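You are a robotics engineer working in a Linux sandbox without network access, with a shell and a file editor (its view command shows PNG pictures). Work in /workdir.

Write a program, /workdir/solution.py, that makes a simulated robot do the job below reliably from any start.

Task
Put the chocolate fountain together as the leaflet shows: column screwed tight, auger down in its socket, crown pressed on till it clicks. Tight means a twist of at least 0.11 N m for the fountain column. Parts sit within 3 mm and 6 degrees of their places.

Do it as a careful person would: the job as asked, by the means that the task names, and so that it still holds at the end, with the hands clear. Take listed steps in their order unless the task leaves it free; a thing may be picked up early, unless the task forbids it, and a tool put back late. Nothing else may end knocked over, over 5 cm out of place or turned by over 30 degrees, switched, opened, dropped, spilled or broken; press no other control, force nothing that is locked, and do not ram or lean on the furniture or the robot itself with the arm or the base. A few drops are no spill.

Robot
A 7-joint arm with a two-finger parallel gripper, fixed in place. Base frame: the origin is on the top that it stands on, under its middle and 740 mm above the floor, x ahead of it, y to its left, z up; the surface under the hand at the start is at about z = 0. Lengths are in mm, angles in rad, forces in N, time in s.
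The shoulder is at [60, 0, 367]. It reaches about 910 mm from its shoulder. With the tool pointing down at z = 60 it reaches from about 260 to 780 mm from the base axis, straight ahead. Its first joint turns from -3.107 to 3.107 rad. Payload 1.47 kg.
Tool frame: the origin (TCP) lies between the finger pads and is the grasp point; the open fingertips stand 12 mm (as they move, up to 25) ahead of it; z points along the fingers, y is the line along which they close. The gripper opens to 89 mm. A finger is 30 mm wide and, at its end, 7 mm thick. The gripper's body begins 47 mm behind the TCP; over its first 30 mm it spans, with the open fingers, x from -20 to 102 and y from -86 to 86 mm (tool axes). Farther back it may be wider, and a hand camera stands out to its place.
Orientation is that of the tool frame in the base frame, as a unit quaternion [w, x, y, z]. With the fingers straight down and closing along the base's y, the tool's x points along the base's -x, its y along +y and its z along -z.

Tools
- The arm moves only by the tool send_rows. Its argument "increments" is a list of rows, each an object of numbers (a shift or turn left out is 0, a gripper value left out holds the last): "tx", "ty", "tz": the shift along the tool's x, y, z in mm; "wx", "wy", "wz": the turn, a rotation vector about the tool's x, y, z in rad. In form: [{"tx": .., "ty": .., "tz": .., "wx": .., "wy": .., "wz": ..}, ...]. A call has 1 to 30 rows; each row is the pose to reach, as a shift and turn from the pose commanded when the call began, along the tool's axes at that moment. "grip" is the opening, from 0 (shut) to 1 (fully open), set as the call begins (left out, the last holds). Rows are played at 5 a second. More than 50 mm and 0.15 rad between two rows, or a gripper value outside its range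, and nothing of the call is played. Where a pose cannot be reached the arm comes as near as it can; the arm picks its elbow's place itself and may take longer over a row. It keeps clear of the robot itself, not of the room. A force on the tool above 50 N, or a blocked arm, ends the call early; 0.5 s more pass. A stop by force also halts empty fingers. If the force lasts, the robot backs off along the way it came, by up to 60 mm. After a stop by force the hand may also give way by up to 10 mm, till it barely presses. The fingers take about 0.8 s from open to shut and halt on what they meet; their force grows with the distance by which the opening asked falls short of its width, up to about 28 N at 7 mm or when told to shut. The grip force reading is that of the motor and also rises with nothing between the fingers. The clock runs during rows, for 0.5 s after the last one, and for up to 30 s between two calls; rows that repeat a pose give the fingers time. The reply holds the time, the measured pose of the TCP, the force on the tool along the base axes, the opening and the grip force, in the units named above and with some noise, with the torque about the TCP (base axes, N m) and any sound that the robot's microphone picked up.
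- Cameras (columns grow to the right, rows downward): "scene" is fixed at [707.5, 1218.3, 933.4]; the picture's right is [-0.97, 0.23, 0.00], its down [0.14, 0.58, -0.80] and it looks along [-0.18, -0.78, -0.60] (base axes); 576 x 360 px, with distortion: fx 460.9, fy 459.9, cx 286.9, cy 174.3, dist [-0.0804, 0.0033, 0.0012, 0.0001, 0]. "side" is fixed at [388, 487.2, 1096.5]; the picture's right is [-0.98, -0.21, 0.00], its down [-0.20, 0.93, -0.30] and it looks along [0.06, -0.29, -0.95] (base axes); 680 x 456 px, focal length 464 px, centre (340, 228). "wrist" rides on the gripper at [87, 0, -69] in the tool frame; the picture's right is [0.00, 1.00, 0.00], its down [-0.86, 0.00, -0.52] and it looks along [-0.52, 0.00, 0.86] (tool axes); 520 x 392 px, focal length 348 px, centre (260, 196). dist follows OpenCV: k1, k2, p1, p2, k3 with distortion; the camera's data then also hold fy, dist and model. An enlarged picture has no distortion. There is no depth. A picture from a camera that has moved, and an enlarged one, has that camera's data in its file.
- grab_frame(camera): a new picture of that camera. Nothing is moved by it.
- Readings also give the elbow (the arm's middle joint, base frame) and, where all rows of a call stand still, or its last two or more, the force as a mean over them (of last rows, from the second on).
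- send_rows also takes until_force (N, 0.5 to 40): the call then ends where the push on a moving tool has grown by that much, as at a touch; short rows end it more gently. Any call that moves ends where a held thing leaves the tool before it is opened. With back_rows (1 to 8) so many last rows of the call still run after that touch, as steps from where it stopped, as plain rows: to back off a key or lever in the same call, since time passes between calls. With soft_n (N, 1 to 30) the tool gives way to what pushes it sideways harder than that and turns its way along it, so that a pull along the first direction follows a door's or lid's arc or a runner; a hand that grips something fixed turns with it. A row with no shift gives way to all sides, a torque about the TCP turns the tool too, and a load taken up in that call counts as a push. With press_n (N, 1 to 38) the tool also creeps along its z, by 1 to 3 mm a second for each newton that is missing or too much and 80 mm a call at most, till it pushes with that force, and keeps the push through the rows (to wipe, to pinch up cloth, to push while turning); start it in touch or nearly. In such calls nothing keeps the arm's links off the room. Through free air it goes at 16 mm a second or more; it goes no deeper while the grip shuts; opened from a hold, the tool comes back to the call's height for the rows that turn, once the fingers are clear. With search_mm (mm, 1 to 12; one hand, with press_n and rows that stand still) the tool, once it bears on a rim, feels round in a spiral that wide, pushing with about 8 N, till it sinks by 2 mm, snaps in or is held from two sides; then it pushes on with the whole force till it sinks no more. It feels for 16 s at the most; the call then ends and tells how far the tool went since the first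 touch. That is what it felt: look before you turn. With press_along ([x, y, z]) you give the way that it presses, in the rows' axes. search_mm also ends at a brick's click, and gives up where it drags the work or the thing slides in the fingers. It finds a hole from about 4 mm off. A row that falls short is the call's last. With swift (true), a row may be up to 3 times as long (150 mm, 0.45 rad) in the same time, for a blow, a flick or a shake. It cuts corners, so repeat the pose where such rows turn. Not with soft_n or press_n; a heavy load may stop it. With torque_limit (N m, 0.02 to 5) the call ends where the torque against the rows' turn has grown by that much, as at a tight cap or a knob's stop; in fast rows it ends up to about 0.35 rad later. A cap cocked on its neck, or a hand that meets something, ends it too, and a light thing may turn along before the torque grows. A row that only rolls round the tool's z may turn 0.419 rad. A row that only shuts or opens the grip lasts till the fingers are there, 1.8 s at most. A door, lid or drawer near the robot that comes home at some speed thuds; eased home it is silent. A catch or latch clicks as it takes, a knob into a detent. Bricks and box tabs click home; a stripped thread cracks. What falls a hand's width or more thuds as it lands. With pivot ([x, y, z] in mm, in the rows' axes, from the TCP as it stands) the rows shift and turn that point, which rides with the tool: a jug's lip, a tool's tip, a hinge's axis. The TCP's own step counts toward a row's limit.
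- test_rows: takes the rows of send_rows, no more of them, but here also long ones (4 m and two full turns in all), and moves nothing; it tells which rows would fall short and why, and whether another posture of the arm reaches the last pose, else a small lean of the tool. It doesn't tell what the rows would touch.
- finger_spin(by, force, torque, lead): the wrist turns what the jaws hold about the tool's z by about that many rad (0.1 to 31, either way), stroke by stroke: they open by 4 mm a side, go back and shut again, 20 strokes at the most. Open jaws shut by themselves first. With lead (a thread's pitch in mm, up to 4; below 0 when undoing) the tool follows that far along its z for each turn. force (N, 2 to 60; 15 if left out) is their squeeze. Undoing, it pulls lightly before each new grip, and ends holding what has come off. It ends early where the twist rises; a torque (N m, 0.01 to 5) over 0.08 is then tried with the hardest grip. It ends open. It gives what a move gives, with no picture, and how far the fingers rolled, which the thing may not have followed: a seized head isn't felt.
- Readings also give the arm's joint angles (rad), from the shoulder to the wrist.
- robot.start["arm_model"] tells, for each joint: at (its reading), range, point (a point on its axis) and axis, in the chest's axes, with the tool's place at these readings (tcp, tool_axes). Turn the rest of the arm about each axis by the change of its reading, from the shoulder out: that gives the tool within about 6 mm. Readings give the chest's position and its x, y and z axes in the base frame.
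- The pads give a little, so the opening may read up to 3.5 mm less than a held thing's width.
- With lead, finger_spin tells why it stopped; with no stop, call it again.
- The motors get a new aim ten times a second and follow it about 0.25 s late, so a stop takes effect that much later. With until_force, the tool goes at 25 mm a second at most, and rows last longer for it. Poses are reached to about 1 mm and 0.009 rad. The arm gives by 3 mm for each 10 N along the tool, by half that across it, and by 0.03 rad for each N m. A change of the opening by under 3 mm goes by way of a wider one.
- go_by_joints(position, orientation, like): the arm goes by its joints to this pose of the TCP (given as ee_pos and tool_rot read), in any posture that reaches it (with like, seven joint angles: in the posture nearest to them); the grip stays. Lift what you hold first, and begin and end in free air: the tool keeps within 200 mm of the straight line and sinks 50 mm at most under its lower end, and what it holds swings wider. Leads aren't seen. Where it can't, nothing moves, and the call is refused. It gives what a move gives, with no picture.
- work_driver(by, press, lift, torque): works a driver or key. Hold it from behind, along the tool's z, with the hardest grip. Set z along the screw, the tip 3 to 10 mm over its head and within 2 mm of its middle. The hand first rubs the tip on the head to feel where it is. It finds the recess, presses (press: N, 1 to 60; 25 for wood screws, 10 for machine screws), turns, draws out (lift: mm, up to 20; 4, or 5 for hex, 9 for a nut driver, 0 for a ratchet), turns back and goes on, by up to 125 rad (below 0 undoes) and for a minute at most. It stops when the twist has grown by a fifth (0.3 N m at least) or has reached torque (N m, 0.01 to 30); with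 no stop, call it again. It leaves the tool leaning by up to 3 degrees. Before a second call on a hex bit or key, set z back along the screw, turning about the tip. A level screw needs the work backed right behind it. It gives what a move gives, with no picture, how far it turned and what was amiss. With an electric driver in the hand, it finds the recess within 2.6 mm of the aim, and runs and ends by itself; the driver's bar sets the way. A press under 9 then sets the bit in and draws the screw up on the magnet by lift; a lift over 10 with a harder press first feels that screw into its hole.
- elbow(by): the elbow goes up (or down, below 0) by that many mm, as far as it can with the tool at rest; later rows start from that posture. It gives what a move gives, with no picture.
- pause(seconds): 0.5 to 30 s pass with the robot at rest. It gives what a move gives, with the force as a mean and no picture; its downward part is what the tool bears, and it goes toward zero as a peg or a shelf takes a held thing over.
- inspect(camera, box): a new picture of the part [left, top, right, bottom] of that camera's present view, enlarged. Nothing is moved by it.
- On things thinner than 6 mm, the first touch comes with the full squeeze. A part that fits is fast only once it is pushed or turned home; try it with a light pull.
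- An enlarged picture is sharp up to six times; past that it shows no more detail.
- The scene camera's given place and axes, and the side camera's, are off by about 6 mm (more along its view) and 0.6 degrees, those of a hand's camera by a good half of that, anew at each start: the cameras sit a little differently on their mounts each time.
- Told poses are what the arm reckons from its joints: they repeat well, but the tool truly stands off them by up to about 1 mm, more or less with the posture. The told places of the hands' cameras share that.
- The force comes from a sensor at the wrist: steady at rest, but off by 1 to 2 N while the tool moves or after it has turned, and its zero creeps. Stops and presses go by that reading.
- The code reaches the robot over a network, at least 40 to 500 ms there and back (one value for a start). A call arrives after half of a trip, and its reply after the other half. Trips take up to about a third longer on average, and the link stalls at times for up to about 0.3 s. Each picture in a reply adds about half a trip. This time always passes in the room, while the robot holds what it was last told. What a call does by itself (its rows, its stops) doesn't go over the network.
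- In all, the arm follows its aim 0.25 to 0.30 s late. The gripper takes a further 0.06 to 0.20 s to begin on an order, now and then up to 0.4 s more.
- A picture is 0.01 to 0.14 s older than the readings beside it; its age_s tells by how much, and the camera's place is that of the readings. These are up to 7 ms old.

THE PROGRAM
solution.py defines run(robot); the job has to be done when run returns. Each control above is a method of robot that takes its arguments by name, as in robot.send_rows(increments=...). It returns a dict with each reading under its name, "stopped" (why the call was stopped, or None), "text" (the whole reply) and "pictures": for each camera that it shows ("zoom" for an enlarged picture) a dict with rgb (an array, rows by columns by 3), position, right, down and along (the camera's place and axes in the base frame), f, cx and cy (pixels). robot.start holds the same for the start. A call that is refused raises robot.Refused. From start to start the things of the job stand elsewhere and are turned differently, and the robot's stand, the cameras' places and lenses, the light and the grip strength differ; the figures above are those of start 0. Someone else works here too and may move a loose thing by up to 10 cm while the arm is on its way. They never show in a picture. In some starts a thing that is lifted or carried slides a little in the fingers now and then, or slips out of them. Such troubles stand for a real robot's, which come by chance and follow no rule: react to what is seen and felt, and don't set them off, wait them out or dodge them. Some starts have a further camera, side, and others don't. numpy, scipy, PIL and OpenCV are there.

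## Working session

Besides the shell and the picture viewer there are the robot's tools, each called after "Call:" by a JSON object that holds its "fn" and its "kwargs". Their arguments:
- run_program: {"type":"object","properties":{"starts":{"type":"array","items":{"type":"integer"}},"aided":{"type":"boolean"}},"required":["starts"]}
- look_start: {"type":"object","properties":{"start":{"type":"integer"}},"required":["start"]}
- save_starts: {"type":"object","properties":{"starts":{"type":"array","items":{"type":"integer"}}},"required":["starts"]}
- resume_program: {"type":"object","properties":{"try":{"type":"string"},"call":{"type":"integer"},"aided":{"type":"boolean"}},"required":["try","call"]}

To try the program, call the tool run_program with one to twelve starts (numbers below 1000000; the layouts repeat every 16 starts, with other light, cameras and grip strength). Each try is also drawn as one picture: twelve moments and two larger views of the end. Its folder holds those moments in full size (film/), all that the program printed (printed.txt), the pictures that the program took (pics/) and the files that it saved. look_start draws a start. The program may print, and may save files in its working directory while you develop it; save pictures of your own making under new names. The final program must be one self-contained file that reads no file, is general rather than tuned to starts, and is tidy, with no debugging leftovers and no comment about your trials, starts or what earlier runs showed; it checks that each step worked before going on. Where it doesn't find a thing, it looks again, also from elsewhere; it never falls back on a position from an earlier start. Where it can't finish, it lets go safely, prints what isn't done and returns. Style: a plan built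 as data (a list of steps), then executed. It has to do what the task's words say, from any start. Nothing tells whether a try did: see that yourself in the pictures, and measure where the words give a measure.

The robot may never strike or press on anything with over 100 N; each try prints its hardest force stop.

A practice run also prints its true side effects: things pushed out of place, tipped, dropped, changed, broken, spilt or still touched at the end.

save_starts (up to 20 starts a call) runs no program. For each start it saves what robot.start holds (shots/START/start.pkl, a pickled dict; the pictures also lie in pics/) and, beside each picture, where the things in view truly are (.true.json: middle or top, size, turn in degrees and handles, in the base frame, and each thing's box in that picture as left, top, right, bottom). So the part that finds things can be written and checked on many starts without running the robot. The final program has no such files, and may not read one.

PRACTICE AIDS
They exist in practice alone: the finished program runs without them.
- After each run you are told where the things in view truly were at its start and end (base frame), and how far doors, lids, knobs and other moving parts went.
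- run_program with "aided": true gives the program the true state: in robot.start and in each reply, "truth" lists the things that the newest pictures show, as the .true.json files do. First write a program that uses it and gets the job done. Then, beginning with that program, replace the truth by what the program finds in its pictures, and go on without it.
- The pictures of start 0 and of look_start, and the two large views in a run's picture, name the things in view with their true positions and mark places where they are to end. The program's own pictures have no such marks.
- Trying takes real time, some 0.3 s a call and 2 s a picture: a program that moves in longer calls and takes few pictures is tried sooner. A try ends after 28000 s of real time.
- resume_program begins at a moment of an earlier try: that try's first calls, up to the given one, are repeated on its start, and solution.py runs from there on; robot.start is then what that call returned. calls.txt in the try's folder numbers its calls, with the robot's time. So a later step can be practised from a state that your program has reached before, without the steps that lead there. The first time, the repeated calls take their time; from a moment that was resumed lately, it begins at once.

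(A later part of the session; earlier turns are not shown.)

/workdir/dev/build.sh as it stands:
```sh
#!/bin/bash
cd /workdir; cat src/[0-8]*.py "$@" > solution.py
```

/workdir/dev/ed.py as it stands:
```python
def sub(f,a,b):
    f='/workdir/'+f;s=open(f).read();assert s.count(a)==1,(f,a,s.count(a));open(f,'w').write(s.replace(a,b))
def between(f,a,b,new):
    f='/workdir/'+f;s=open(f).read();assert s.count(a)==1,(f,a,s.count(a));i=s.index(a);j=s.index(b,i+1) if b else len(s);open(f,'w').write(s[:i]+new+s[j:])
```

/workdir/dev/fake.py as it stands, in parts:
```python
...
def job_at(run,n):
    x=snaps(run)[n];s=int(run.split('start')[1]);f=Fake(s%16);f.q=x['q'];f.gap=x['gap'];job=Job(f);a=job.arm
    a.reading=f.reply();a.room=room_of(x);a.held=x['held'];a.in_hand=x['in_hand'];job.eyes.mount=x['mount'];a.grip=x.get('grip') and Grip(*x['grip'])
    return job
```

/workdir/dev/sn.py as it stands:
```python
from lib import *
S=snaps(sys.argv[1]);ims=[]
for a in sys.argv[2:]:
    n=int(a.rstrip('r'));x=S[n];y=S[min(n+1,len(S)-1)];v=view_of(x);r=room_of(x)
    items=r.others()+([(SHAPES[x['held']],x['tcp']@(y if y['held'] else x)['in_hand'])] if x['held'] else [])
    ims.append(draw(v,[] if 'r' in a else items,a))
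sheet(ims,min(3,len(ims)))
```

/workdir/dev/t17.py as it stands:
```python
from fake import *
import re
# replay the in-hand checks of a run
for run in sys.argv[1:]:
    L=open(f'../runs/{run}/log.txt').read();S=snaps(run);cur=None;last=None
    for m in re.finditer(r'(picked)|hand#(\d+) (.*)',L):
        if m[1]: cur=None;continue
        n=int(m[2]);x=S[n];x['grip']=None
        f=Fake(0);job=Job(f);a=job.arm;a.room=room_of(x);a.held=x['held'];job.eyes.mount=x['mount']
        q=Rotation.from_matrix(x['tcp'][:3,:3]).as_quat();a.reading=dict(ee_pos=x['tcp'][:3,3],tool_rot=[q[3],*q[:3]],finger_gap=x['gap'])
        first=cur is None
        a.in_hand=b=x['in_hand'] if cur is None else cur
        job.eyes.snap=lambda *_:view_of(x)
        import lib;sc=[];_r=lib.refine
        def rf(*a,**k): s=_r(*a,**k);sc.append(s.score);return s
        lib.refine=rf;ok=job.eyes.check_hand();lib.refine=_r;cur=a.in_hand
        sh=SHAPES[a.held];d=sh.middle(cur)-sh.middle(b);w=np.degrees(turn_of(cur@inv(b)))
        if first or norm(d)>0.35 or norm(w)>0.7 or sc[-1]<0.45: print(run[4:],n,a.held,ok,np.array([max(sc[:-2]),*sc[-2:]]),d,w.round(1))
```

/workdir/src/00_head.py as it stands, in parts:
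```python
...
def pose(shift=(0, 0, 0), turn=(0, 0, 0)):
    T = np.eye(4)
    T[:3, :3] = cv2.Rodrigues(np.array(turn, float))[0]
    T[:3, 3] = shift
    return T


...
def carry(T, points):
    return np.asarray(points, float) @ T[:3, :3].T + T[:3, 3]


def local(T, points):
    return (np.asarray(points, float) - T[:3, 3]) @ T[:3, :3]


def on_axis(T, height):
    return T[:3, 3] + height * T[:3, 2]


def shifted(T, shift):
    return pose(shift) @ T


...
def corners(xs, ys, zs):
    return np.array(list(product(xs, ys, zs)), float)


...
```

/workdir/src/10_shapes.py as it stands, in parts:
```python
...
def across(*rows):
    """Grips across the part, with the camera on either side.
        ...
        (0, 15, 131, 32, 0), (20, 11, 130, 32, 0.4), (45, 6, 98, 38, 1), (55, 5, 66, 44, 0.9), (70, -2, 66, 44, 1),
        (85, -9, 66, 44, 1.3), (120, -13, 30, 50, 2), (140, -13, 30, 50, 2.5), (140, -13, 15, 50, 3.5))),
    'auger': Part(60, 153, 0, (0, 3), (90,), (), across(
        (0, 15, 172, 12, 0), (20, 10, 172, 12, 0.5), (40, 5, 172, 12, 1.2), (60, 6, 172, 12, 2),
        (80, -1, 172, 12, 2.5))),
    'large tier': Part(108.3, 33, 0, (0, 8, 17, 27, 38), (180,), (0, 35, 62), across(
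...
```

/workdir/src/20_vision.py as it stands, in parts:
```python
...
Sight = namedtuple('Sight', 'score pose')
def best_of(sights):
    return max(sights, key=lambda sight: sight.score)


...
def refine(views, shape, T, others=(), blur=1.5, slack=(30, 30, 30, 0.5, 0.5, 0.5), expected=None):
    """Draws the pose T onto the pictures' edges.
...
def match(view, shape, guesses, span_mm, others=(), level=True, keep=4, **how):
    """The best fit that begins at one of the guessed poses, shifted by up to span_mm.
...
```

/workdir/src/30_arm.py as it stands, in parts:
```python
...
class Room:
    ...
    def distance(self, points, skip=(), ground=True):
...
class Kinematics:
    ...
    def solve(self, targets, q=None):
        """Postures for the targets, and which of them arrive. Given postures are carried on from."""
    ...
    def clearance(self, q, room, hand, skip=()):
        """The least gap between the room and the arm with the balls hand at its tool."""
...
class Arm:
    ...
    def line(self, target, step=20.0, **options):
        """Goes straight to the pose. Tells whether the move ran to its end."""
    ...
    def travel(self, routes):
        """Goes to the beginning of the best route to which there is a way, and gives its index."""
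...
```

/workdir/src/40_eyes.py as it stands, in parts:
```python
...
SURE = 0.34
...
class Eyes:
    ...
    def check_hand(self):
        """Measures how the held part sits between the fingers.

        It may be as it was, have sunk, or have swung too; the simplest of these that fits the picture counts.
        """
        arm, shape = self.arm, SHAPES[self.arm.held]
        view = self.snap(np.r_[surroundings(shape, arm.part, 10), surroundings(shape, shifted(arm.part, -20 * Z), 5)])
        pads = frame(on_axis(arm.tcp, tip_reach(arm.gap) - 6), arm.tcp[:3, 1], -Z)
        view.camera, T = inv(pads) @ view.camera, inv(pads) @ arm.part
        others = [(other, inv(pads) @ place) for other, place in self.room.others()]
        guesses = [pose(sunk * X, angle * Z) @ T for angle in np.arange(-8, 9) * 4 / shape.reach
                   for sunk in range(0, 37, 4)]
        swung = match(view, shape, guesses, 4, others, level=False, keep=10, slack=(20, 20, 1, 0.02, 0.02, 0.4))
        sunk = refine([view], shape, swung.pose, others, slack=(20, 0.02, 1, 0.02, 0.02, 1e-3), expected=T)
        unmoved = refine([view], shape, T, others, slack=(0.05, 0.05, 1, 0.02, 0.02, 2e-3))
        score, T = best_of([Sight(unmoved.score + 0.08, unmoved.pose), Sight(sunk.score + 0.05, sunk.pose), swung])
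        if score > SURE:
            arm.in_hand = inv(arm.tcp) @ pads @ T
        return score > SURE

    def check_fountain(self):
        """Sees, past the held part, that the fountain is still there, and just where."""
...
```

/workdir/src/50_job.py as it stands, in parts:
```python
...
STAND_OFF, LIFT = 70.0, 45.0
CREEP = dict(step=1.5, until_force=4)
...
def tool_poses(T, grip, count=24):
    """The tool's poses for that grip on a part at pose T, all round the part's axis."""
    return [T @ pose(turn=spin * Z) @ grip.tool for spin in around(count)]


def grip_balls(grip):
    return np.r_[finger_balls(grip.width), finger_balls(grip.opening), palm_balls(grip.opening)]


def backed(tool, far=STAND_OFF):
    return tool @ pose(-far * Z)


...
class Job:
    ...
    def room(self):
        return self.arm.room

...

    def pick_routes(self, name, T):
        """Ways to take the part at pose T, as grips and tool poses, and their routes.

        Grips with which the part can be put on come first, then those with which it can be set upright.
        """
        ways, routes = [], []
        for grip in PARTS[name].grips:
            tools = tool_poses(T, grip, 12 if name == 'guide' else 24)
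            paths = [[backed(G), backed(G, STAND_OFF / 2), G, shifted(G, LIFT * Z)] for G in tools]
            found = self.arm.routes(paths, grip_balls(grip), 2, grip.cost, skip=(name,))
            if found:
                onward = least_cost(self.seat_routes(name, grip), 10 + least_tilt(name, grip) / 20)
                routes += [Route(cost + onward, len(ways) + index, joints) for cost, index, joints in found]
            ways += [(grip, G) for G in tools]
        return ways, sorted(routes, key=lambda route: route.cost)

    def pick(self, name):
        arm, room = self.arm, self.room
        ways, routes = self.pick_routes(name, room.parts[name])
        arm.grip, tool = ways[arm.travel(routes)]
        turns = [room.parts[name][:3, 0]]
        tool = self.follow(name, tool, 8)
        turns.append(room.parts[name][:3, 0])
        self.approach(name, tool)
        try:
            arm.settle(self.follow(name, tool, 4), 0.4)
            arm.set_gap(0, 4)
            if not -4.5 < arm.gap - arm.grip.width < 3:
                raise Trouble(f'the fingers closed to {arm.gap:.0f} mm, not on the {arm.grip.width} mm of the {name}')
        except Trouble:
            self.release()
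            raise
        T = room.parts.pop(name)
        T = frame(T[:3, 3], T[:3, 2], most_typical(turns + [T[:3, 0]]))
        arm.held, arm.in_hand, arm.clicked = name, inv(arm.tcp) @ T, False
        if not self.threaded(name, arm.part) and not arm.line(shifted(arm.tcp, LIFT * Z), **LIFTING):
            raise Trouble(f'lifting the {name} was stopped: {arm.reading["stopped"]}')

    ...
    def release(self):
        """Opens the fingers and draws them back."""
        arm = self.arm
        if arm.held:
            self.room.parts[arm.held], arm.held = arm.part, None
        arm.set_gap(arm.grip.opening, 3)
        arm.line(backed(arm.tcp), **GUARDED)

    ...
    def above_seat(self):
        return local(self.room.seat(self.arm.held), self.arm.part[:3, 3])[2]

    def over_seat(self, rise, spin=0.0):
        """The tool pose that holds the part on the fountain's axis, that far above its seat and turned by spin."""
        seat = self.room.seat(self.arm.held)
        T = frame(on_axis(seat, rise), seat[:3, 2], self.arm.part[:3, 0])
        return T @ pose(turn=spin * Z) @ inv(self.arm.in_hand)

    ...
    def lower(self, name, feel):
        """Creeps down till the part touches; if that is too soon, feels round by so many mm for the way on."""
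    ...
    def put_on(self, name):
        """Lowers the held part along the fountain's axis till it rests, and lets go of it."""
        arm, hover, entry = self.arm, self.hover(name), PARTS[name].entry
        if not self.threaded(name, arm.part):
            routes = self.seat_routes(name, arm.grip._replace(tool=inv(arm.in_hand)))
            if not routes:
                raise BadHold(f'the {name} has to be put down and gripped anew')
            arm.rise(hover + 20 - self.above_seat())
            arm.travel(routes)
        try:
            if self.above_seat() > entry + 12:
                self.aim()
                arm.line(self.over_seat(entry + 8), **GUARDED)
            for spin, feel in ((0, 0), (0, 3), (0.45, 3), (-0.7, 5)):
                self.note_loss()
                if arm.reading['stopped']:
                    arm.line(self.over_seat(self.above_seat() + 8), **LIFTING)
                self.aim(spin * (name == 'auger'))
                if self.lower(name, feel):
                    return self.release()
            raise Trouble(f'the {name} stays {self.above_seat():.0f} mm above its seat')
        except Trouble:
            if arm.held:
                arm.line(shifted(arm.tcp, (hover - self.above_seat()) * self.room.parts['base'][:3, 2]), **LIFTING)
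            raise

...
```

```bash
cd /workdir/dev && cat > e1.py <<'E'
from ed import *
sub('src/10_shapes.py',"""(40, 5, 172, 12, 1.2), (60, 6, 172, 12, 2),
        (80, -1, 172, 12, 2.5))),""","""(40, 5, 174, 12, 1.2), (60, 6, 175, 12, 2),
        (80, -1, 175, 12, 2.5))),""")
sub('src/50_job.py',"""                if self.lower(name, feel):
                    return self.release()
""","""                if self.lower(name, feel):
                    if feel and name == 'guide':
                        arm.line(self.over_seat(self.above_seat() + 1), **CREEP)
                    return self.release()
""")
E
python e1.py; cd ..; dev/build.sh dev/x_log.py
```

```text
(no output)
```

Call:
{"fn": "run_program", "kwargs": {"starts": [119,109,99,102,104,96]}}

```text
start 119: the program ran to its end; ended at 114 s after 65 calls; force stops 0; side effects: none; picture: runs/027_start119/film.png
truly, at the start (base frame, mm): fountain base middle [395.0, -284.0, 58.0], turned -180.0 degrees; fountain auger middle [560.0, -383.0, 110.0], turned -180.0 degrees; large fountain tier middle [726.0, -331.0, 28.0], turned -147.0 degrees; medium fountain tier middle [105.0, -458.0, 24.0], turned 19.0 degrees; small fountain tier middle [306.0, -59.0, 14.0], turned 66.0 degrees; auger guide middle [57.0, -298.0, 26.0], turned 13.0 degrees; fountain column middle [458.0, -597.0, 23.0], turned 175.0 degrees; fountain crown middle [484.0, -142.0, 15.0], turned 14.0 degrees
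truly, at the end (base frame, mm): fountain base middle [395.0, -284.0, 58.0], turned -180.0 degrees; fountain auger middle [560.0, -383.0, 110.0], turned -180.0 degrees; large fountain tier middle [726.0, -331.0, 28.0], turned -147.0 degrees; medium fountain tier middle [105.0, -458.0, 24.0], turned 19.0 degrees; small fountain tier middle [306.0, -59.0, 14.0], turned 66.0 degrees; auger guide middle [57.0, -298.0, 26.0], turned 13.0 degrees; fountain column middle [458.0, -597.0, 23.0], turned 175.0 degrees; fountain crown middle [484.0, -142.0, 15.0], turned 14.0 degrees
Trying to set the column on the base: there is no free way for the arm.
Trying to set the column on the base: there is no free way for the arm.
Trying to set the column on the base: there is no free way for the arm.
Trying to set the column on the base: there is no free way for the arm.
Trying to set the column on the base: there is no free way for the arm.
Trying to set the column on the base: there is no free way for the arm.
Trying to set the column on the base: there is no free way for the arm.
Not done: set the column on the base; screw the column tight; lower the auger into its socket; put on the large tier; put on the medium tier; put on the small tier; set the crown on the column; press the crown till it clicks; put on the auger guide

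start 109: the program ran to its end; ended at 726 s after 470 calls; force stops 0; side effects: none; picture: runs/027_start109/film.png
truly, at the start (base frame, mm): fountain base middle [443.0, -82.0, 54.0], turned 6.0 degrees; fountain auger middle [652.0, -287.0, 110.0], turned -180.0 degrees; large fountain tier middle [777.0, -79.0, 28.0], turned 116.0 degrees; medium fountain tier middle [223.0, -344.0, 26.0], turned -74.0 degrees; small fountain tier middle [271.0, -143.0, 24.0], turned 80.0 degrees; auger guide middle [272.0, 30.0, 16.0], turned 137.0 degrees; fountain column middle [337.0, -255.0, 93.0], turned 82.0 degrees; fountain crown middle [431.0, -322.0, 25.0], turned 4.0 degrees; red work board middle [487.0, -213.0, 20.0], turned -180.0 degrees
truly, at the end (base frame, mm): fountain base middle [444.0, -82.0, 54.0], turned 6.0 degrees; fountain auger middle [443.0, -69.0, 165.0], turned -111.0 degrees; large fountain tier middle [444.0, -73.0, 131.0], turned 3.0 degrees; medium fountain tier middle [444.0, -69.0, 165.0], turned -98.0 degrees; small fountain tier middle [444.0, -65.0, 198.0], turned 86.0 degrees; auger guide middle [443.0, -57.0, 262.0], turned 65.0 degrees; fountain column middle [444.0, -71.0, 154.0], turned 156.0 degrees; fountain crown middle [443.0, -61.0, 239.0], turned 11.0 degrees; red work board middle [487.0, -213.0, 20.0], turned -180.0 degrees
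The fountain is put together.

start 99: the program ran to its end; ended at 993 s after 593 calls; force stops 0; side effects: none; picture: runs/027_start99/film.png
truly, at the start (base frame, mm): fountain base middle [450.0, -230.0, 58.0], turned 180.0 degrees; fountain auger middle [615.0, -330.0, 110.0], turned 180.0 degrees; large fountain tier middle [765.0, -296.0, 28.0], turned 43.0 degrees; medium fountain tier middle [67.0, -314.0, 22.0], turned -54.0 degrees; small fountain tier middle [244.0, -338.0, 24.0], turned 126.0 degrees; auger guide middle [367.0, -51.0, 16.0], turned -150.0 degrees; fountain column middle [379.0, -538.0, 22.0], turned 174.0 degrees; fountain crown middle [624.0, -137.0, 25.0], turned -160.0 degrees; red work board middle [450.0, -255.0, 20.0], turned 180.0 degrees
truly, at the end (base frame, mm): fountain base middle [450.0, -230.0, 58.0], turned 180.0 degrees; fountain auger middle [450.0, -230.0, 170.0], turned 179.0 degrees; large fountain tier middle [450.0, -230.0, 136.0], turned -66.0 degrees; medium fountain tier middle [450.0, -230.0, 170.0], turned -15.0 degrees; small fountain tier middle [450.0, -230.0, 203.0], turned -170.0 degrees; auger guide middle [450.0, -230.0, 268.0], turned -178.0 degrees; fountain column middle [450.0, -230.0, 159.0], turned -180.0 degrees; fountain crown middle [450.0, -230.0, 244.0], turned -165.0 degrees; red work board middle [450.0, -255.0, 20.0], turned 180.0 degrees
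Trying to set the column on the base: the column has to be put down and gripped anew.
Trying to set the column on the base: the column does not show where it should be held.
Trying to set the column on the base: the column is no longer where it was seen.
Trying to put on the large tier: lifting the large tier was stopped: stopped in row 10: the held thing left the tool; the commanded pose is now the measured one.
Trying to put on the large tier: the large tier slipped out of the fingers.
Trying to put on the small tier: the arm was stopped: stopped in row 14: the held thing left the tool; the commanded pose is now the measured one.
Trying to put on the small tier: the small tier slipped out of the fingers.
Trying to set the crown on the column: lifting the crown was stopped: stopped in row 10: the held thing left the tool; the commanded pose is now the measured one.
Trying to set the crown on the column: the crown slipped out of the fingers.
The fountain is put together.

start 102: the program ran to its end; ended at 938 s after 504 calls; force stops 0; side effects: fountain crown on the floor; picture: runs/027_start102/film.png
truly, at the start (base frame, mm): fountain base middle [456.0, 163.0, 58.0], turned 135.0 degrees; fountain auger middle [692.0, 236.0, 110.0], turned -133.0 degrees; large fountain tier middle [666.0, 477.0, 26.0], turned -93.0 degrees; medium fountain tier middle [532.0, -86.0, 21.0], turned -82.0 degrees; small fountain tier middle [617.0, 50.0, 23.0], turned -20.0 degrees; auger guide middle [341.0, 28.0, 26.0], turned 150.0 degrees; fountain column middle [181.0, 207.0, 22.0], turned -132.0 degrees; fountain crown middle [511.0, 405.0, 15.0], turned 100.0 degrees; red work board middle [525.0, 167.0, 20.0], turned -133.0 degrees
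truly, at the end (base frame, mm): fountain base middle [455.0, 163.0, 58.0], turned 134.0 degrees; fountain auger middle [456.0, 162.0, 170.0], turned 72.0 degrees; large fountain tier middle [455.0, 162.0, 136.0], turned 146.0 degrees; medium fountain tier middle [455.0, 163.0, 170.0], turned -134.0 degrees; small fountain tier middle [455.0, 163.0, 203.0], turned -7.0 degrees; auger guide middle [341.0, 28.0, 26.0], turned 150.0 degrees; fountain column middle [455.0, 163.0, 159.0], turned -15.0 degrees; fountain crown middle [189.0, 619.0, -725.0], turned 89.0 degrees
Trying to set the column on the base: the column has to be put down and gripped anew.
Trying to set the crown on the column: the crown slipped out of the fingers.
Trying to set the crown on the column: the arm was stopped: the held thing left the tool; the commanded pose is now the measured one.
Trying to set the crown on the column: the arm was stopped: stopped in row 13: the held thing left the tool; the commanded pose is now the measured one.
Trying to set the crown on the column: the crown slipped out of the fingers.
Trying to set the crown on the column: there is no free way for the arm.
Trying to set the crown on the column: there is no free way for the arm.
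Trying to set the crown on the column: there is no free way for the arm.
Not done: set the crown on the column; press the crown till it clicks; put on the auger guide

start 104: the program ran to its end; ended at 846 s after 488 calls; force stops 0; side effects: none; picture: runs/027_start104/film.png
truly, at the start (base frame, mm): fountain base middle [497.0, -203.0, 58.0], turned -86.0 degrees; fountain auger middle [665.0, -330.0, 110.0], turned 180.0 degrees; large fountain tier middle [860.0, -167.0, 25.0], turned -23.0 degrees; medium fountain tier middle [161.0, -328.0, 26.0], turned 151.0 degrees; small fountain tier middle [302.0, -90.0, 20.0], turned -99.0 degrees; auger guide middle [327.0, -237.0, 26.0], turned 39.0 degrees; fountain column middle [478.0, -378.0, 93.0], turned -120.0 degrees; fountain crown middle [651.0, -228.0, 25.0], turned 126.0 degrees
truly, at the end (base frame, mm): fountain base middle [497.0, -203.0, 58.0], turned -86.0 degrees; fountain auger middle [497.0, -204.0, 170.0], turned -147.0 degrees; large fountain tier middle [497.0, -203.0, 136.0], turned -139.0 degrees; medium fountain tier middle [497.0, -203.0, 170.0], turned -141.0 degrees; small fountain tier middle [497.0, -204.0, 203.0], turned -130.0 degrees; auger guide middle [497.0, -203.0, 268.0], turned 34.0 degrees; fountain column middle [497.0, -203.0, 159.0], turned -105.0 degrees; fountain crown middle [497.0, -203.0, 244.0], turned -42.0 degrees; red work board middle [500.0, -255.0, 20.0], turned 180.0 degrees
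Trying to set the crown on the column: the crown is no longer where it was seen.
The fountain is put together.

start 96: the program ran to its end; ended at 863 s after 450 calls; force stops 0; side effects: none; picture: runs/027_start96/film.png
truly, at the start (base frame, mm): fountain base middle [445.0, 120.0, 58.0], turned -135.0 degrees; fountain auger middle [633.0, 166.0, 110.0], turned -135.0 degrees; large fountain tier middle [653.0, 402.0, 28.0], turned -40.0 degrees; medium fountain tier middle [542.0, -22.0, 25.0], turned 135.0 degrees; small fountain tier middle [219.0, 75.0, 22.0], turned 138.0 degrees; auger guide middle [244.0, -108.0, 26.0], turned -91.0 degrees; fountain column middle [332.0, -136.0, 93.0], turned 27.0 degrees; fountain crown middle [458.0, 320.0, 20.0], turned -69.0 degrees; red work board middle [463.0, 103.0, 20.0], turned -135.0 degrees
truly, at the end (base frame, mm): fountain base middle [446.0, 120.0, 58.0], turned -135.0 degrees; fountain auger middle [446.0, 120.0, 170.0], turned 164.0 degrees; large fountain tier middle [446.0, 121.0, 136.0], turned 50.0 degrees; medium fountain tier middle [445.0, 120.0, 170.0], turned 92.0 degrees; small fountain tier middle [446.0, 120.0, 203.0], turned 109.0 degrees; auger guide middle [445.0, 120.0, 268.0], turned -16.0 degrees; fountain column middle [446.0, 120.0, 159.0], turned 29.0 degrees; fountain crown middle [446.0, 120.0, 244.0], turned -126.0 degrees
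The fountain is put together.
```

```bash
cd /workdir; grep -v "joints off" runs/027_start102/log.txt | cut -c1-170 | awk '/== set the crown/,/no free way/' | grep -v search; echo; grep -v "joints off" runs/027_start99/log.txt | cut -c1-170 | awk '/== set the column/,/== screw/'| grep -v search; grep -h "picked\|left the\|hand#" runs/027_start99/log.txt | cut -c1-140 | sed -n '10,40p' | grep -v '!!'
```

```text
 711.4 == set the crown on the column call 371
 716.6  spot#88 crown 0.82 [510.9 406.   14.3] ax[ 0.  -0.2] t0.2 yaw-0 d [-0.3  1.4  0.3]
 720.6  spot#89 crown 0.79 [511.  405.7  14.8] ax[ 0.2 -0.2] t0.3 yaw-0 d [ 0.1 -0.3  0.5]
 729.5  spot#90 crown 0.80 [511.1 405.5  14.8] ax[0.2 0. ] t0.2 yaw-0 d [ 0.1 -0.2  0. ]
 734.6  picked crown None lean 0 gap 51.5
 735.8  hand#91 False 0.14 0.03 d [0. 0. 0.] [ 0.  0. -0.] y0.1 gap 0.0
 738.3   call 387 go_by_joints the held thing left the tool None [] [511.8, 405.7, 78.0] F [-0.1, 0.0, -0.3] M [-0.02, -0.03, -0.03] gap 0.0 
 743.5  spot#92 crown 0.85 [510.6 390.9  14.7] ax[ 0.2 -0.2] t0.2 yaw-0 d [ -0.4 -14.5  -0.4]
 747.3  spot#93 crown 0.81 [511.  391.1  14.5] ax[ 0.3 -0.1] t0.3 yaw-0 d [ 0.5  0.2 -0.2]
 757.0  spot#94 crown 0.77 [511.2 391.   14.9] ax[0.1 0. ] t0.2 yaw-0 d [ 0.2 -0.   0.4]
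 765.2  picked crown None lean 0 gap 53.5
 766.5  hand#95 True 0.79 0.79 d [0. 0. 0.] [ 0.1 -0.  -0. ] y-0.2 gap 53.5
 771.4   call 409 send_rows stopped in row 13: the held thing left the tool thud, thud [] [511.6, 390.0, 337.1] F [0.0, 0.0, 0.1] M [0.0, -0.01, -0.01] gap 0.0 
 776.6  spot#96 crown 0.08 [499.8 412.6  15.2] ax[-30.   23.2] t41.4 yaw9 d [-11.7  22.5   0.1]
 785.4  spot#98 crown 0.16 [495.8 513.4  20.9] ax[-33.6  34.2] t56.8 yaw17 d [5.2 5.1 0.3]
 789.5  spot#99 crown 0.18 [361.1 374.7  19.3] ax[-35.2  34.8] t59.8 yaw19 d [-9.7 14.8  0.1]
 793.8  spot#100 crown 0.15 [543.3 621.2  17.7] ax[-37.8  38.6] t70.4 yaw20 d [-1.1  1.   0.2]
 799.7  spot#101 crown 0.17 [503.4 397.9  35.7] ax[-36.8  36.8] t65.3 yaw21 d [-1.6 -5.1  0.1]
 804.6  spot#102 crown 0.18 [311.5 322.1  25.6] ax[-34.8  35.7] t60.5 yaw17 d [-4.  -4.   0.2]
 809.0  spot#103 crown 0.17 [323.4 335.1  25.6] ax[-34.4  34.8] t58.7 yaw16 d [-15.  -14.4   0.2]
 845.5  spot#110 crown 0.33 [698.9 232.4  16.6] ax[-29.3  13.1] t34.1 yaw18 d [ 2.9  1.  -0. ]
 849.9  spot#111 crown 0.33 [831.6 -38.9  19.7] ax[ 32.8 -32.7] t54.0 yaw18 d [  8.9 -19.6   0. ]
 861.2  spot#112 crown 0.17 [638.3 691.1  24.2] ax[-38.1  39.1] t107.6 yaw62 d [-8.2 17.3  0. ]
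 867.0  spot#113 crown 0.08 [803.5 587.7  18.3] ax[-39.6  41.2] t93.9 yaw48 d [ 3.6  0.5 -0. ]
 871.1  spot#114 crown 0.18 [547.2 619.5  28.4] ax[-37.8  38.4] t70.1 yaw25 d [-11.4 -10.3   0.3]
 904.9  spot#121 crown 0.06 [548.2 620.1  19.3] ax[-39.5  41.1] t84.7 yaw39 d [-0.3  6.4  0.1]
 909.1  spot#122 crown 0.27 [690.5 232.8  26.6] ax[-19.   28.7] t36.9 yaw11 d [-1.7  1.2 -1.8]
 921.9  spot#123 crown 0.25 [521.2 128.1  34.4] ax[ 29.5 -49.1] t92.1 yaw36 d [-11.   20.5  -0. ]
 926.6  spot#124 crown 0.38 [518.5 157.   40. ] ax[ 41.7 -12.4] t130.6 yaw-172 d [-17.5  -2.6   0.2]
 926.6 !! pick there is no free way for the arm

  68.0 == set the column on the base call 45
 101.9  spot#14 column 0.64 [ 379.1 -537.9   22.6] ax[ -1.2 -57.1] t95.0 yaw-1 d [-0.6 -0.2 -0.5]
 106.1  spot#15 column 0.66 [ 379.2 -537.9   22.6] ax[ -1.2 -57.1] t94.9 yaw-1 d [ 0.1  0.  -0. ]
 112.5  spot#16 column 0.65 [ 378.9 -537.9   22.5] ax[ -1.3 -57.1] t95.0 yaw-1 d [-0.3 -0.  -0.1]
 120.1  picked column None lean 120 gap 48.4
 121.3  hand#17 True 0.7 0.68 d [0.  0.5 0.1] [ 0. -0.  0.] y0.1 gap 48.4
 143.4   call 67 send_rows stopped in row 9: TOUCH None [] [559.6, 4.6, 42.4] F [-0.3, -0.1, -2.0] M [0.01, -0.1, -0.01] gap 48.4 
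 148.6  set_down column [510.4   4.7  24.4] ax[-57.2   0. ] t93.6 yaw-90
 153.2  spot#18 base 0.81 [ 449.8 -229.3   58.2] ax[ 0.  -0.2] t0.2 yaw0 d [-0.1  0.9 -0.2]
 156.8  spot#19 column 0.65 [510.5   5.   22.6] ax[-57.1   0.1] t94.9 yaw-90 d [ 0.   0.3 -1.8]
 162.2  spot#20 column 0.61 [510.    4.3  22.1] ax[-57.1   0.1] t94.6 yaw-90 d [-0.4 -0.7 -0.5]
 169.8  spot#21 column 0.64 [510.2   4.3  22.3] ax[-57.1   0.1] t94.8 yaw-90 d [0.2 0.  0.2]
 177.4  picked column None lean 55 gap 42.5
 178.5  hand#22 True 0.66 0.65 d [-0.   0.1  0.1] [-0.  -0.1  0.1] y-0.3 gap 42.5
 186.5  fount#23 True 0.68 d [ 0.4 -1.6  0. ]
 187.9  hand#24 False 0.3 0.21 d [0. 0. 0.] [-0. -0.  0.] y-0.3 gap 42.5
 195.6   call 102 send_rows stopped in row 12: TOUCH None [] [517.2, 17.9, 104.3] F [-0.2, -0.2, 0.5] M [0.0, 0.02, 0.01] gap 42.5 
 201.4  set_down column [509.8   4.8  94.6] ax[-0.2 -0.2] t0.3 yaw-30
 207.8  spot#25 base 0.81 [ 449.7 -229.5   58.1] ax[ 0.  -0.2] t0.2 yaw0 d [-0.6  1.4 -0.1]
 211.6  spot#26 column 0.35 [509.1 -13.4  92.6] ax[ 1.2 -2.4] t2.7 yaw-30 d [ -0.7 -18.2  -2. ]
 215.7  spot#27 column 0.39 [503.6  -9.2  90.1] ax[-0.1 -1.8] t1.8 yaw-30 d [-5.5  4.2 -2.5]
 223.1  spot#28 column 0.32 [503.2  -9.6  88.5] ax[-0.5 -2.4] t2.5 yaw-30 d [-0.4 -0.4 -1.5]
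 228.5 !! pick the column is no longer where it was seen
 233.6  spot#29 column 0.47 [505.1  -9.7  86.6] ax[ 0.5 -0.9] t1.0 yaw-30 d [ 1.5 -0.4 -3.4]
 237.7  spot#30 column 0.76 [503.6  -6.9  83.1] ax[-0.1 -0.2] t0.3 yaw-30 d [-1.5  2.8 -3.6]
 245.3  spot#31 column 0.77 [503.4  -7.   82.5] ax[-0.1 -0.2] t0.2 yaw-30 d [-0.1 -0.2 -0.5]
 253.1  picked column None lean -0 gap 30.8
 254.3  hand#32 True 0.81 0.18 d [-0.1  2.1 26.2] [-0.6  0.  -0. ] y1.4 gap 30.8
 262.2  fount#33 True 0.88 d [ 0.9 -0.8 -0. ]
 263.6  hand#34 True 0.79 0.37 d [-1.9 -1.5  3.8] [ 0.5 -0.7  0. ] y-0.2 gap 30.8
 270.4  fount#35 True 0.93 d [-0.5  0.2 -0. ]
 271.9  hand#36 True 0.77 0.77 d [0. 0. 0.] [-0.  0. -0.] y-0.1 gap 30.8
 279.9   call 162 send_rows stopped in row 7: TOUCH None [] [450.0, -230.6, 268.2] F [0.5, 0.0, -2.6] M [-0.04, 0.0, 0.0] gap 30.8 
 279.9  lower ('column', 0) True 6.6
 299.6  measure#40 column True [0.74, 0.87, 0.73, 0.74] 0.73 [0.  0.1 6. ] ax[-0.1  0. ] t0.1 yaw-0 base [ 450.3 -230.    10.2] ax[-0.  -0.1] t0.1 yaw0
 299.6 == screw the column tight call 175
 428.1  picked auger None lean 20 gap 12.4
 429.3  hand#50 True 0.59 0.58 d [-0.1  0.   0. ] [-0.2 -0.   0.3] y1.2 gap 12.4
 437.8  hand#52 True 0.55 0.54 d [-0.  -0.5  0. ] [ 0.1 -0.  -0.2] y0.6 gap 12.4
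 446.1  hand#54 True 0.58 0.58 d [-0.  -0.2  0. ] [ 0.1 -0.  -0. ] y0.4 gap 12.4
 518.7   call 268 send_rows stopped in row 10: the held thing left the tool None [] [762.7, -291.2, 94.7] F [0.0, -0.5, 0.1] M [0.03, 0.03, 
 546.1  picked large tier None lean 45 gap 52.7
 547.2  hand#65 True 0.69 0.56 d [-0.2 -0.2 -0.4] [ 0.1 -0.2 -0.1] y-0.0 gap 52.7
 557.8  hand#67 True 0.6 0.32 d [ 1.2  0.2 -0.4] [-0.2 -0.7  0.3] y0.1 gap 52.7
 570.1  hand#69 True 0.6 0.59 d [-0. -0.  0.] [ 0. -0. -0.] y0.1 gap 52.7
 630.0  picked medium tier None lean 30 gap 46.4
 631.2  hand#77 True 0.86 0.79 d [-0.1  0.1 -0.1] [ 0.   0.1 -0. ] y0.2 gap 46.4
 642.7  hand#79 True 0.8 0.05 d [ 3.4 -0.1  2.7] [ 0.2  2.2 -0.1] y0.1 gap 45.2
 653.6  hand#81 True 0.79 0.8 d [-0.  0.  0.] [-0. -0.  0.] y0.1 gap 45.2
 712.8  picked small tier None lean 0 gap 40.3
 714.0  hand#89 True 0.82 0.81 d [ 0.   0.2 -0. ] [ 0. -0.  0.] y0.1 gap 40.3
 718.8   call 401 send_rows stopped in row 14: the held thing left the tool thud [] [244.0, -337.7, 356.8] F [0.2, -0.2, -0.3] M [0.02, 0.03
 741.7  picked small tier None lean -0 gap 40.9
 742.8  hand#93 True 0.82 0.82 d [-0.   0.1 -0. ] [0.1 0.  0. ] y0.0 gap 40.9
 751.8  hand#95 True 0.76 0.57 d [-0.  -0.   0.7] [0.1 0.  0. ] y0.0 gap 40.9
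 761.1  hand#97 True 0.79 0.78 d [0. 0. 0.] [-0.  0.  0.] y0.0 gap 40.9
 819.1   call 470 send_rows stopped in row 10: the held thing left the tool None [] [623.5, -137.5, 81.3] F [0.1, -0.4, 0.5] M [0.06, 0.0, 0
 846.1  picked crown None lean 0 gap 52.0
 847.2  hand#108 True 0.84 0.8 d [-0.  -0.9 -0.3] [ 0.  0. -0.] y0.1 gap 52.0
 856.2  hand#110 True 0.84 0.84 d [-0. -0.  0.] [-0.  0. -0.] y0.1 gap 52.0
 865.1  hand#112 True 0.82 0.82 d [0. 0. 0.] [ 0.  0. -0.] y0.1 gap 52.0
 942.3  picked guide None lean -0 gap 23.9
 943.4  hand#125 True 0.6 0.65 d [-0.  -0.4 -0. ] [ 0.2  0.  -0.2] y-0.1 gap 23.9
 952.5  hand#127 True 0.57 0.66 d [-0.  0. -0.] [-0.1  0.  -0.2] y-0.0 gap 23.9
 960.9  hand#129 True 0.63 0.66 d [-0. -0. -0.] [ 0.1  0.  -0. ] y-0.0 gap 23.9
```

```bash
cd /workdir/dev && python sn.py 027_start99 22 24r 24; cat > t15.py <<'E'
from fake import *
job=job_at('027_start119',-1);a=job.arm;room=a.room;T=room.parts['column']
print(local(room.leaflet,[on_axis(T,0),on_axis(T,165)]))
w,r=job.pick_routes('column',T);print(len(r))
for lean,h in product((95,110,125,140),(-8,10,30)):
  for gi,grip in enumerate(across((lean,-8+ 15*np.cos(np.radians(lean)),h,50,0))):
    grip=grip._replace(opening=60)
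    tools=[G for G in tool_poses(T,grip,48) if G[2,2]<-0.2]
    paths=np.array([[backed(G),backed(G,35),G,shifted(G,45*Z)] for G in tools]);q=None;g=[]
    for k in range(4):
        q,ok=a.model.solve(paths[:,k],q);g.append(np.where(ok,a.model.clearance(q,room,grip_balls(grip),('column',)),-99))
    g=np.array(g);i=g.min(0).argmax();b=grip_balls(grip);d=room.distance(carry(tools[i],b[:,:3]),('column',))-b[:,3]
    print(lean,h,gi,g[:,i].round(),(g.min(0)>2).sum(),'roll',np.degrees(np.arcsin(tools[i][2,1])).round(),b[d.argmin()],d.min().round())
E
python t15.py
```

```text
[[243.95  49.75  29.92]
 [243.34 214.09  15.22]]
0
95 -8 0 [45. 26.  1.  3.] 0 roll 45.0 [-12.5  -33.2   17.33   3.2 ] 1.0
95 -8 1 [50. 26.  1.  3.] 0 roll -45.0 [12.5  33.2  17.33  3.2 ] 1.0
95 10 0 [33. 16.  0.  0.] 0 roll 30.0 [  0.    56.   -41.17  11.  ] 0.0
95 10 1 [33. 16.  0.  0.] 0 roll -30.0 [  0.   -56.   -41.17  11.  ] 0.0
95 30 0 [43. 25.  1. 10.] 0 roll 37.0 [-12.5  -33.2   17.33   3.2 ] 1.0
95 30 1 [43. 25.  1. 10.] 0 roll -37.0 [12.5  33.2  17.33  3.2 ] 1.0
110 -8 0 [23. -1.  1. -2.] 0 roll 30.0 [12.5  33.2   6.83  3.2 ] 1.0
110 -8 1 [38. 18.  2. -0.] 0 roll -37.0 [ -4.   -37.     5.83   5.  ] 2.0
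110 10 0 [17. 10.  0. -1.] 0 roll 37.0 [ 12.5  -33.2   17.33   3.2 ] 0.0
110 10 1 [38. 18.  0. -1.] 0 roll -37.0 [-12.5   33.2   17.33   3.2 ] 0.0
110 30 0 [29. 15. -0. -1.] 0 roll 30.0 [  0.  64. -60.  12.] -0.0
110 30 1 [29. 15. -0. -1.] 0 roll -30.0 [  0. -64. -60.  12.] -0.0
125 -8 0 [ 4. -9. -7. -8.] 0 roll 0.0 [ 4.   37.   -9.17  5.  ] -7.0
125 -8 1 [21.  8. -1. -3.] 0 roll -30.0 [ -4.   -37.     5.83   5.  ] -1.0
125 10 0 [-7.  1. -3. -5.] 0 roll 22.0 [  0.    56.   -41.17  11.  ] -3.0
125 10 1 [24.  9. -1. -3.] 0 roll -30.0 [  0.   -56.   -41.17  11.  ] -1.0
125 30 0 [ 1.  1. -9. -7.] 0 roll 15.0 [  0.    56.   -41.17  11.  ] -9.0
125 30 1 [23.  9. -5.  3.] 0 roll -30.0 [  0.   -56.   -41.17  11.  ] -5.0
140 -8 0 [-10. -10.  -9.  -9.] 0 roll -22.0 [ 4.   37.   -9.17  5.  ] -5.0
140 -8 1 [ 2. -7. -7. -7.] 0 roll 15.0 [ -4.   -37.    -9.17   5.  ] -7.0
140 10 0 [-10.  -2.  -7.  -7.] 0 roll 15.0 [ -6.    40.   -27.17   8.  ] -7.0
140 10 1 [-5. -5. -7. -7.] 0 roll -15.0 [  6.   -40.   -27.17   8.  ] -7.0
140 30 0 [-10.   1. -12.  -4.] 0 roll 22.0 [  0.    56.   -41.17  11.  ] -12.0
140 30 1 [ -2.   1. -12.  -4.] 0 roll -22.0 [  0.   -56.   -41.17  11.  ] -12.0
```

View /workdir/v/a.png

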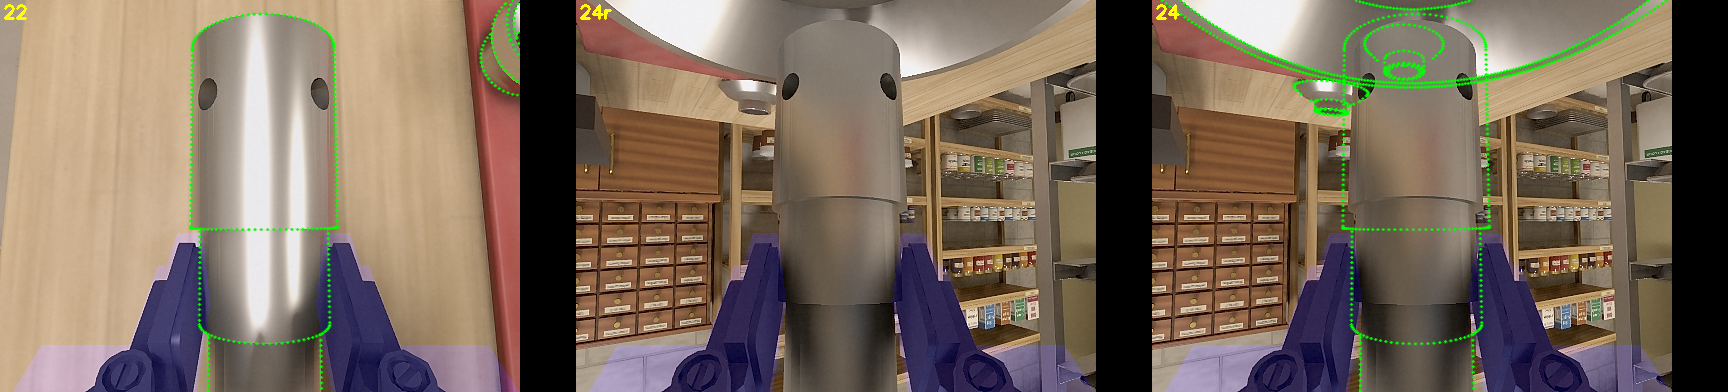

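```bash
cd /workdir/dev && cat > e1.py <<'E'
from ed import *
between('src/40_eyes.py',"        guesses = [pose(sunk * X, angle * Z)","        if score > SURE:\n            arm.in_hand",'''        unmoved = refine([view], shape, T, others, slack=(0.05, 0.05, 1, 0.02, 0.02, 2e-3))
        shifts = corners(range(0, 41, 5), range(-25, 26, 5) if unmoved.score < 0.5 else [0], [0])
        guesses = [pose(shift, angle * Z) @ T for shift in shifts for angle in np.arange(-8, 9) * 4 / shape.reach]
        swung = match(view, shape, guesses, 4, others, level=False, keep=10, slack=(20, 20, 1, 0.02, 0.02, 0.4))
        sunk = refine([view], shape, swung.pose, others, slack=(20, 0.02, 1, 0.02, 0.02, 1e-3), expected=T)
        score, T = best_of([Sight(unmoved.score + 0.08, unmoved.pose), Sight(sunk.score + 0.05, sunk.pose), swung])
''')
sub('src/10_shapes.py',"(85, -9, 66, 44, 1.3), (120, -13, 30, 50, 2), (140, -13, 30, 50, 2.5), (140, -13, 15, 50, 3.5))),",
"(85, -9, 66, 44, 1.3), (120, -13, 30, 50, 2), (140, -13, 30, 50, 2.5), (90, -6, 30, 50, 3),\n        (140, -13, 15, 50, 3.5))),")
sub('src/50_job.py',"def pick_routes(self, name, T):","def pick_routes(self, name, T, cramped=False):")
sub('src/50_job.py',"""can be set upright.
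        \"\"\"""","""can be set upright.
        cramped: the fingers open no more than they must, and more ways are tried.
        \"\"\"""")
sub('src/50_job.py',"""            tools = tool_poses(T, grip, 12 if name == 'guide' else 24)
            paths = [[backed(G), backed(G, STAND_OFF / 2), G, shifted(G, LIFT * Z)] for G in tools]
""","""            grip = grip._replace(opening=grip.width + 8) if cramped else grip
            tools = tool_poses(T, grip, 12 if name == 'guide' else 96 if cramped else 24)
            paths = [[backed(G, share * STAND_OFF) for share in (1, 0.5, 0.2, 0)]
                     + [shifted(G, share * LIFT * Z) for share in (0.5, 1)] for G in tools]
""")
sub('src/50_job.py',"""        arm.grip, tool = ways[arm.travel(routes)]
""","""        if not routes:
            ways, routes = self.pick_routes(name, room.parts[name], cramped=True)
        arm.grip, tool = ways[arm.travel(routes)]
""")
E
python e1.py; cat > t15.py <<'E'
from fake import *
for run in ('027_start119','026_start103'):
  job=job_at(run,-1);a=job.arm;room=a.room;T=room.parts['column']
  for cr in (0,1):
    w,r=job.pick_routes('column',T,cr);print(len(r))
    for x in r[:6]:
        g,G=w[x.index];b=grip_balls(g);d=room.distance(carry(G,b[:,:3]),('column',))-b[:,3]
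        print(round(x.cost,1),np.degrees(np.arctan2(g.tool[0,2],-g.tool[2,2])).round(),'roll',np.degrees(np.arcsin(G[2,1])).round(),b[d.argmin()],d.min().round(1))
E
python t15.py; sed -n '/def release/,/def misfit/p' ../src/50_job.py | head -5; python t17.py 027_start99 | head -7
```

```text
0
6
4.6 -85.0 roll -19.0 [12.5  29.2  18.81  3.2 ] 2.9
18.5 85.0 roll 19.0 [-12.5  -29.2   18.81   3.2 ] 2.9
19.1 -90.0 roll -34.0 [12.5  32.2  17.73  3.2 ] 3.2
19.4 -90.0 roll -30.0 [12.5  32.2  17.73  3.2 ] 4.9
19.8 90.0 roll 30.0 [-12.5  -32.2   17.73   3.2 ] 4.9
20.0 90.0 roll 34.0 [-12.5  -32.2   17.73   3.2 ] 3.2
0
10
4.4 -85.0 roll -19.0 [12.5  29.2  18.81  3.2 ] 4.0
4.5 -85.0 roll -22.0 [12.5  29.2  18.81  3.2 ] 2.4
18.2 85.0 roll 19.0 [-12.5  -29.2   18.81   3.2 ] 4.0
18.4 85.0 roll 22.0 [-12.5  -29.2   18.81   3.2 ] 2.4
18.9 -90.0 roll -30.0 [  0.  -63.2 -59.5  12. ] 5.6
18.9 -90.0 roll -34.0 [12.5  32.2  17.73  3.2 ] 4.1
    def release(self):
        """Opens the fingers and draws them back."""
        arm = self.arm
        if arm.held:
            self.room.parts[arm.held], arm.held = arm.part, None
start99 17 column True [0.69 0.55 0.68] [-0.02  0.4   0.03] [ 0. -0.  0.]
start99 22 column True [0.65 0.33 0.64] [ 0.02 -0.03  0.03] [-0.  -0.1  0.1]
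start99 24 column True [0.61 0.61 0.3 ] [ 2.04 -0.1   8.  ] [-0.1 -9.1  0.1]
start99 32 column True [0.81 0.31 0.81] [-0.15  1.29 26.16] [-0.6  0.   0. ]
start99 34 column True [0.79 0.79 0.5 ] [-0.93 -0.73  3.78] [ 0.5 -0.7 -0. ]
start99 50 auger True [0.58 0.39 0.58] [ 0.   -0.48  0.01] [-0.2 -0.   0.3]
start99 65 large tier True [0.69 0.26 0.64] [-0.14 -0.17 -0.44] [ 0.1 -0.2 -0.1]
```

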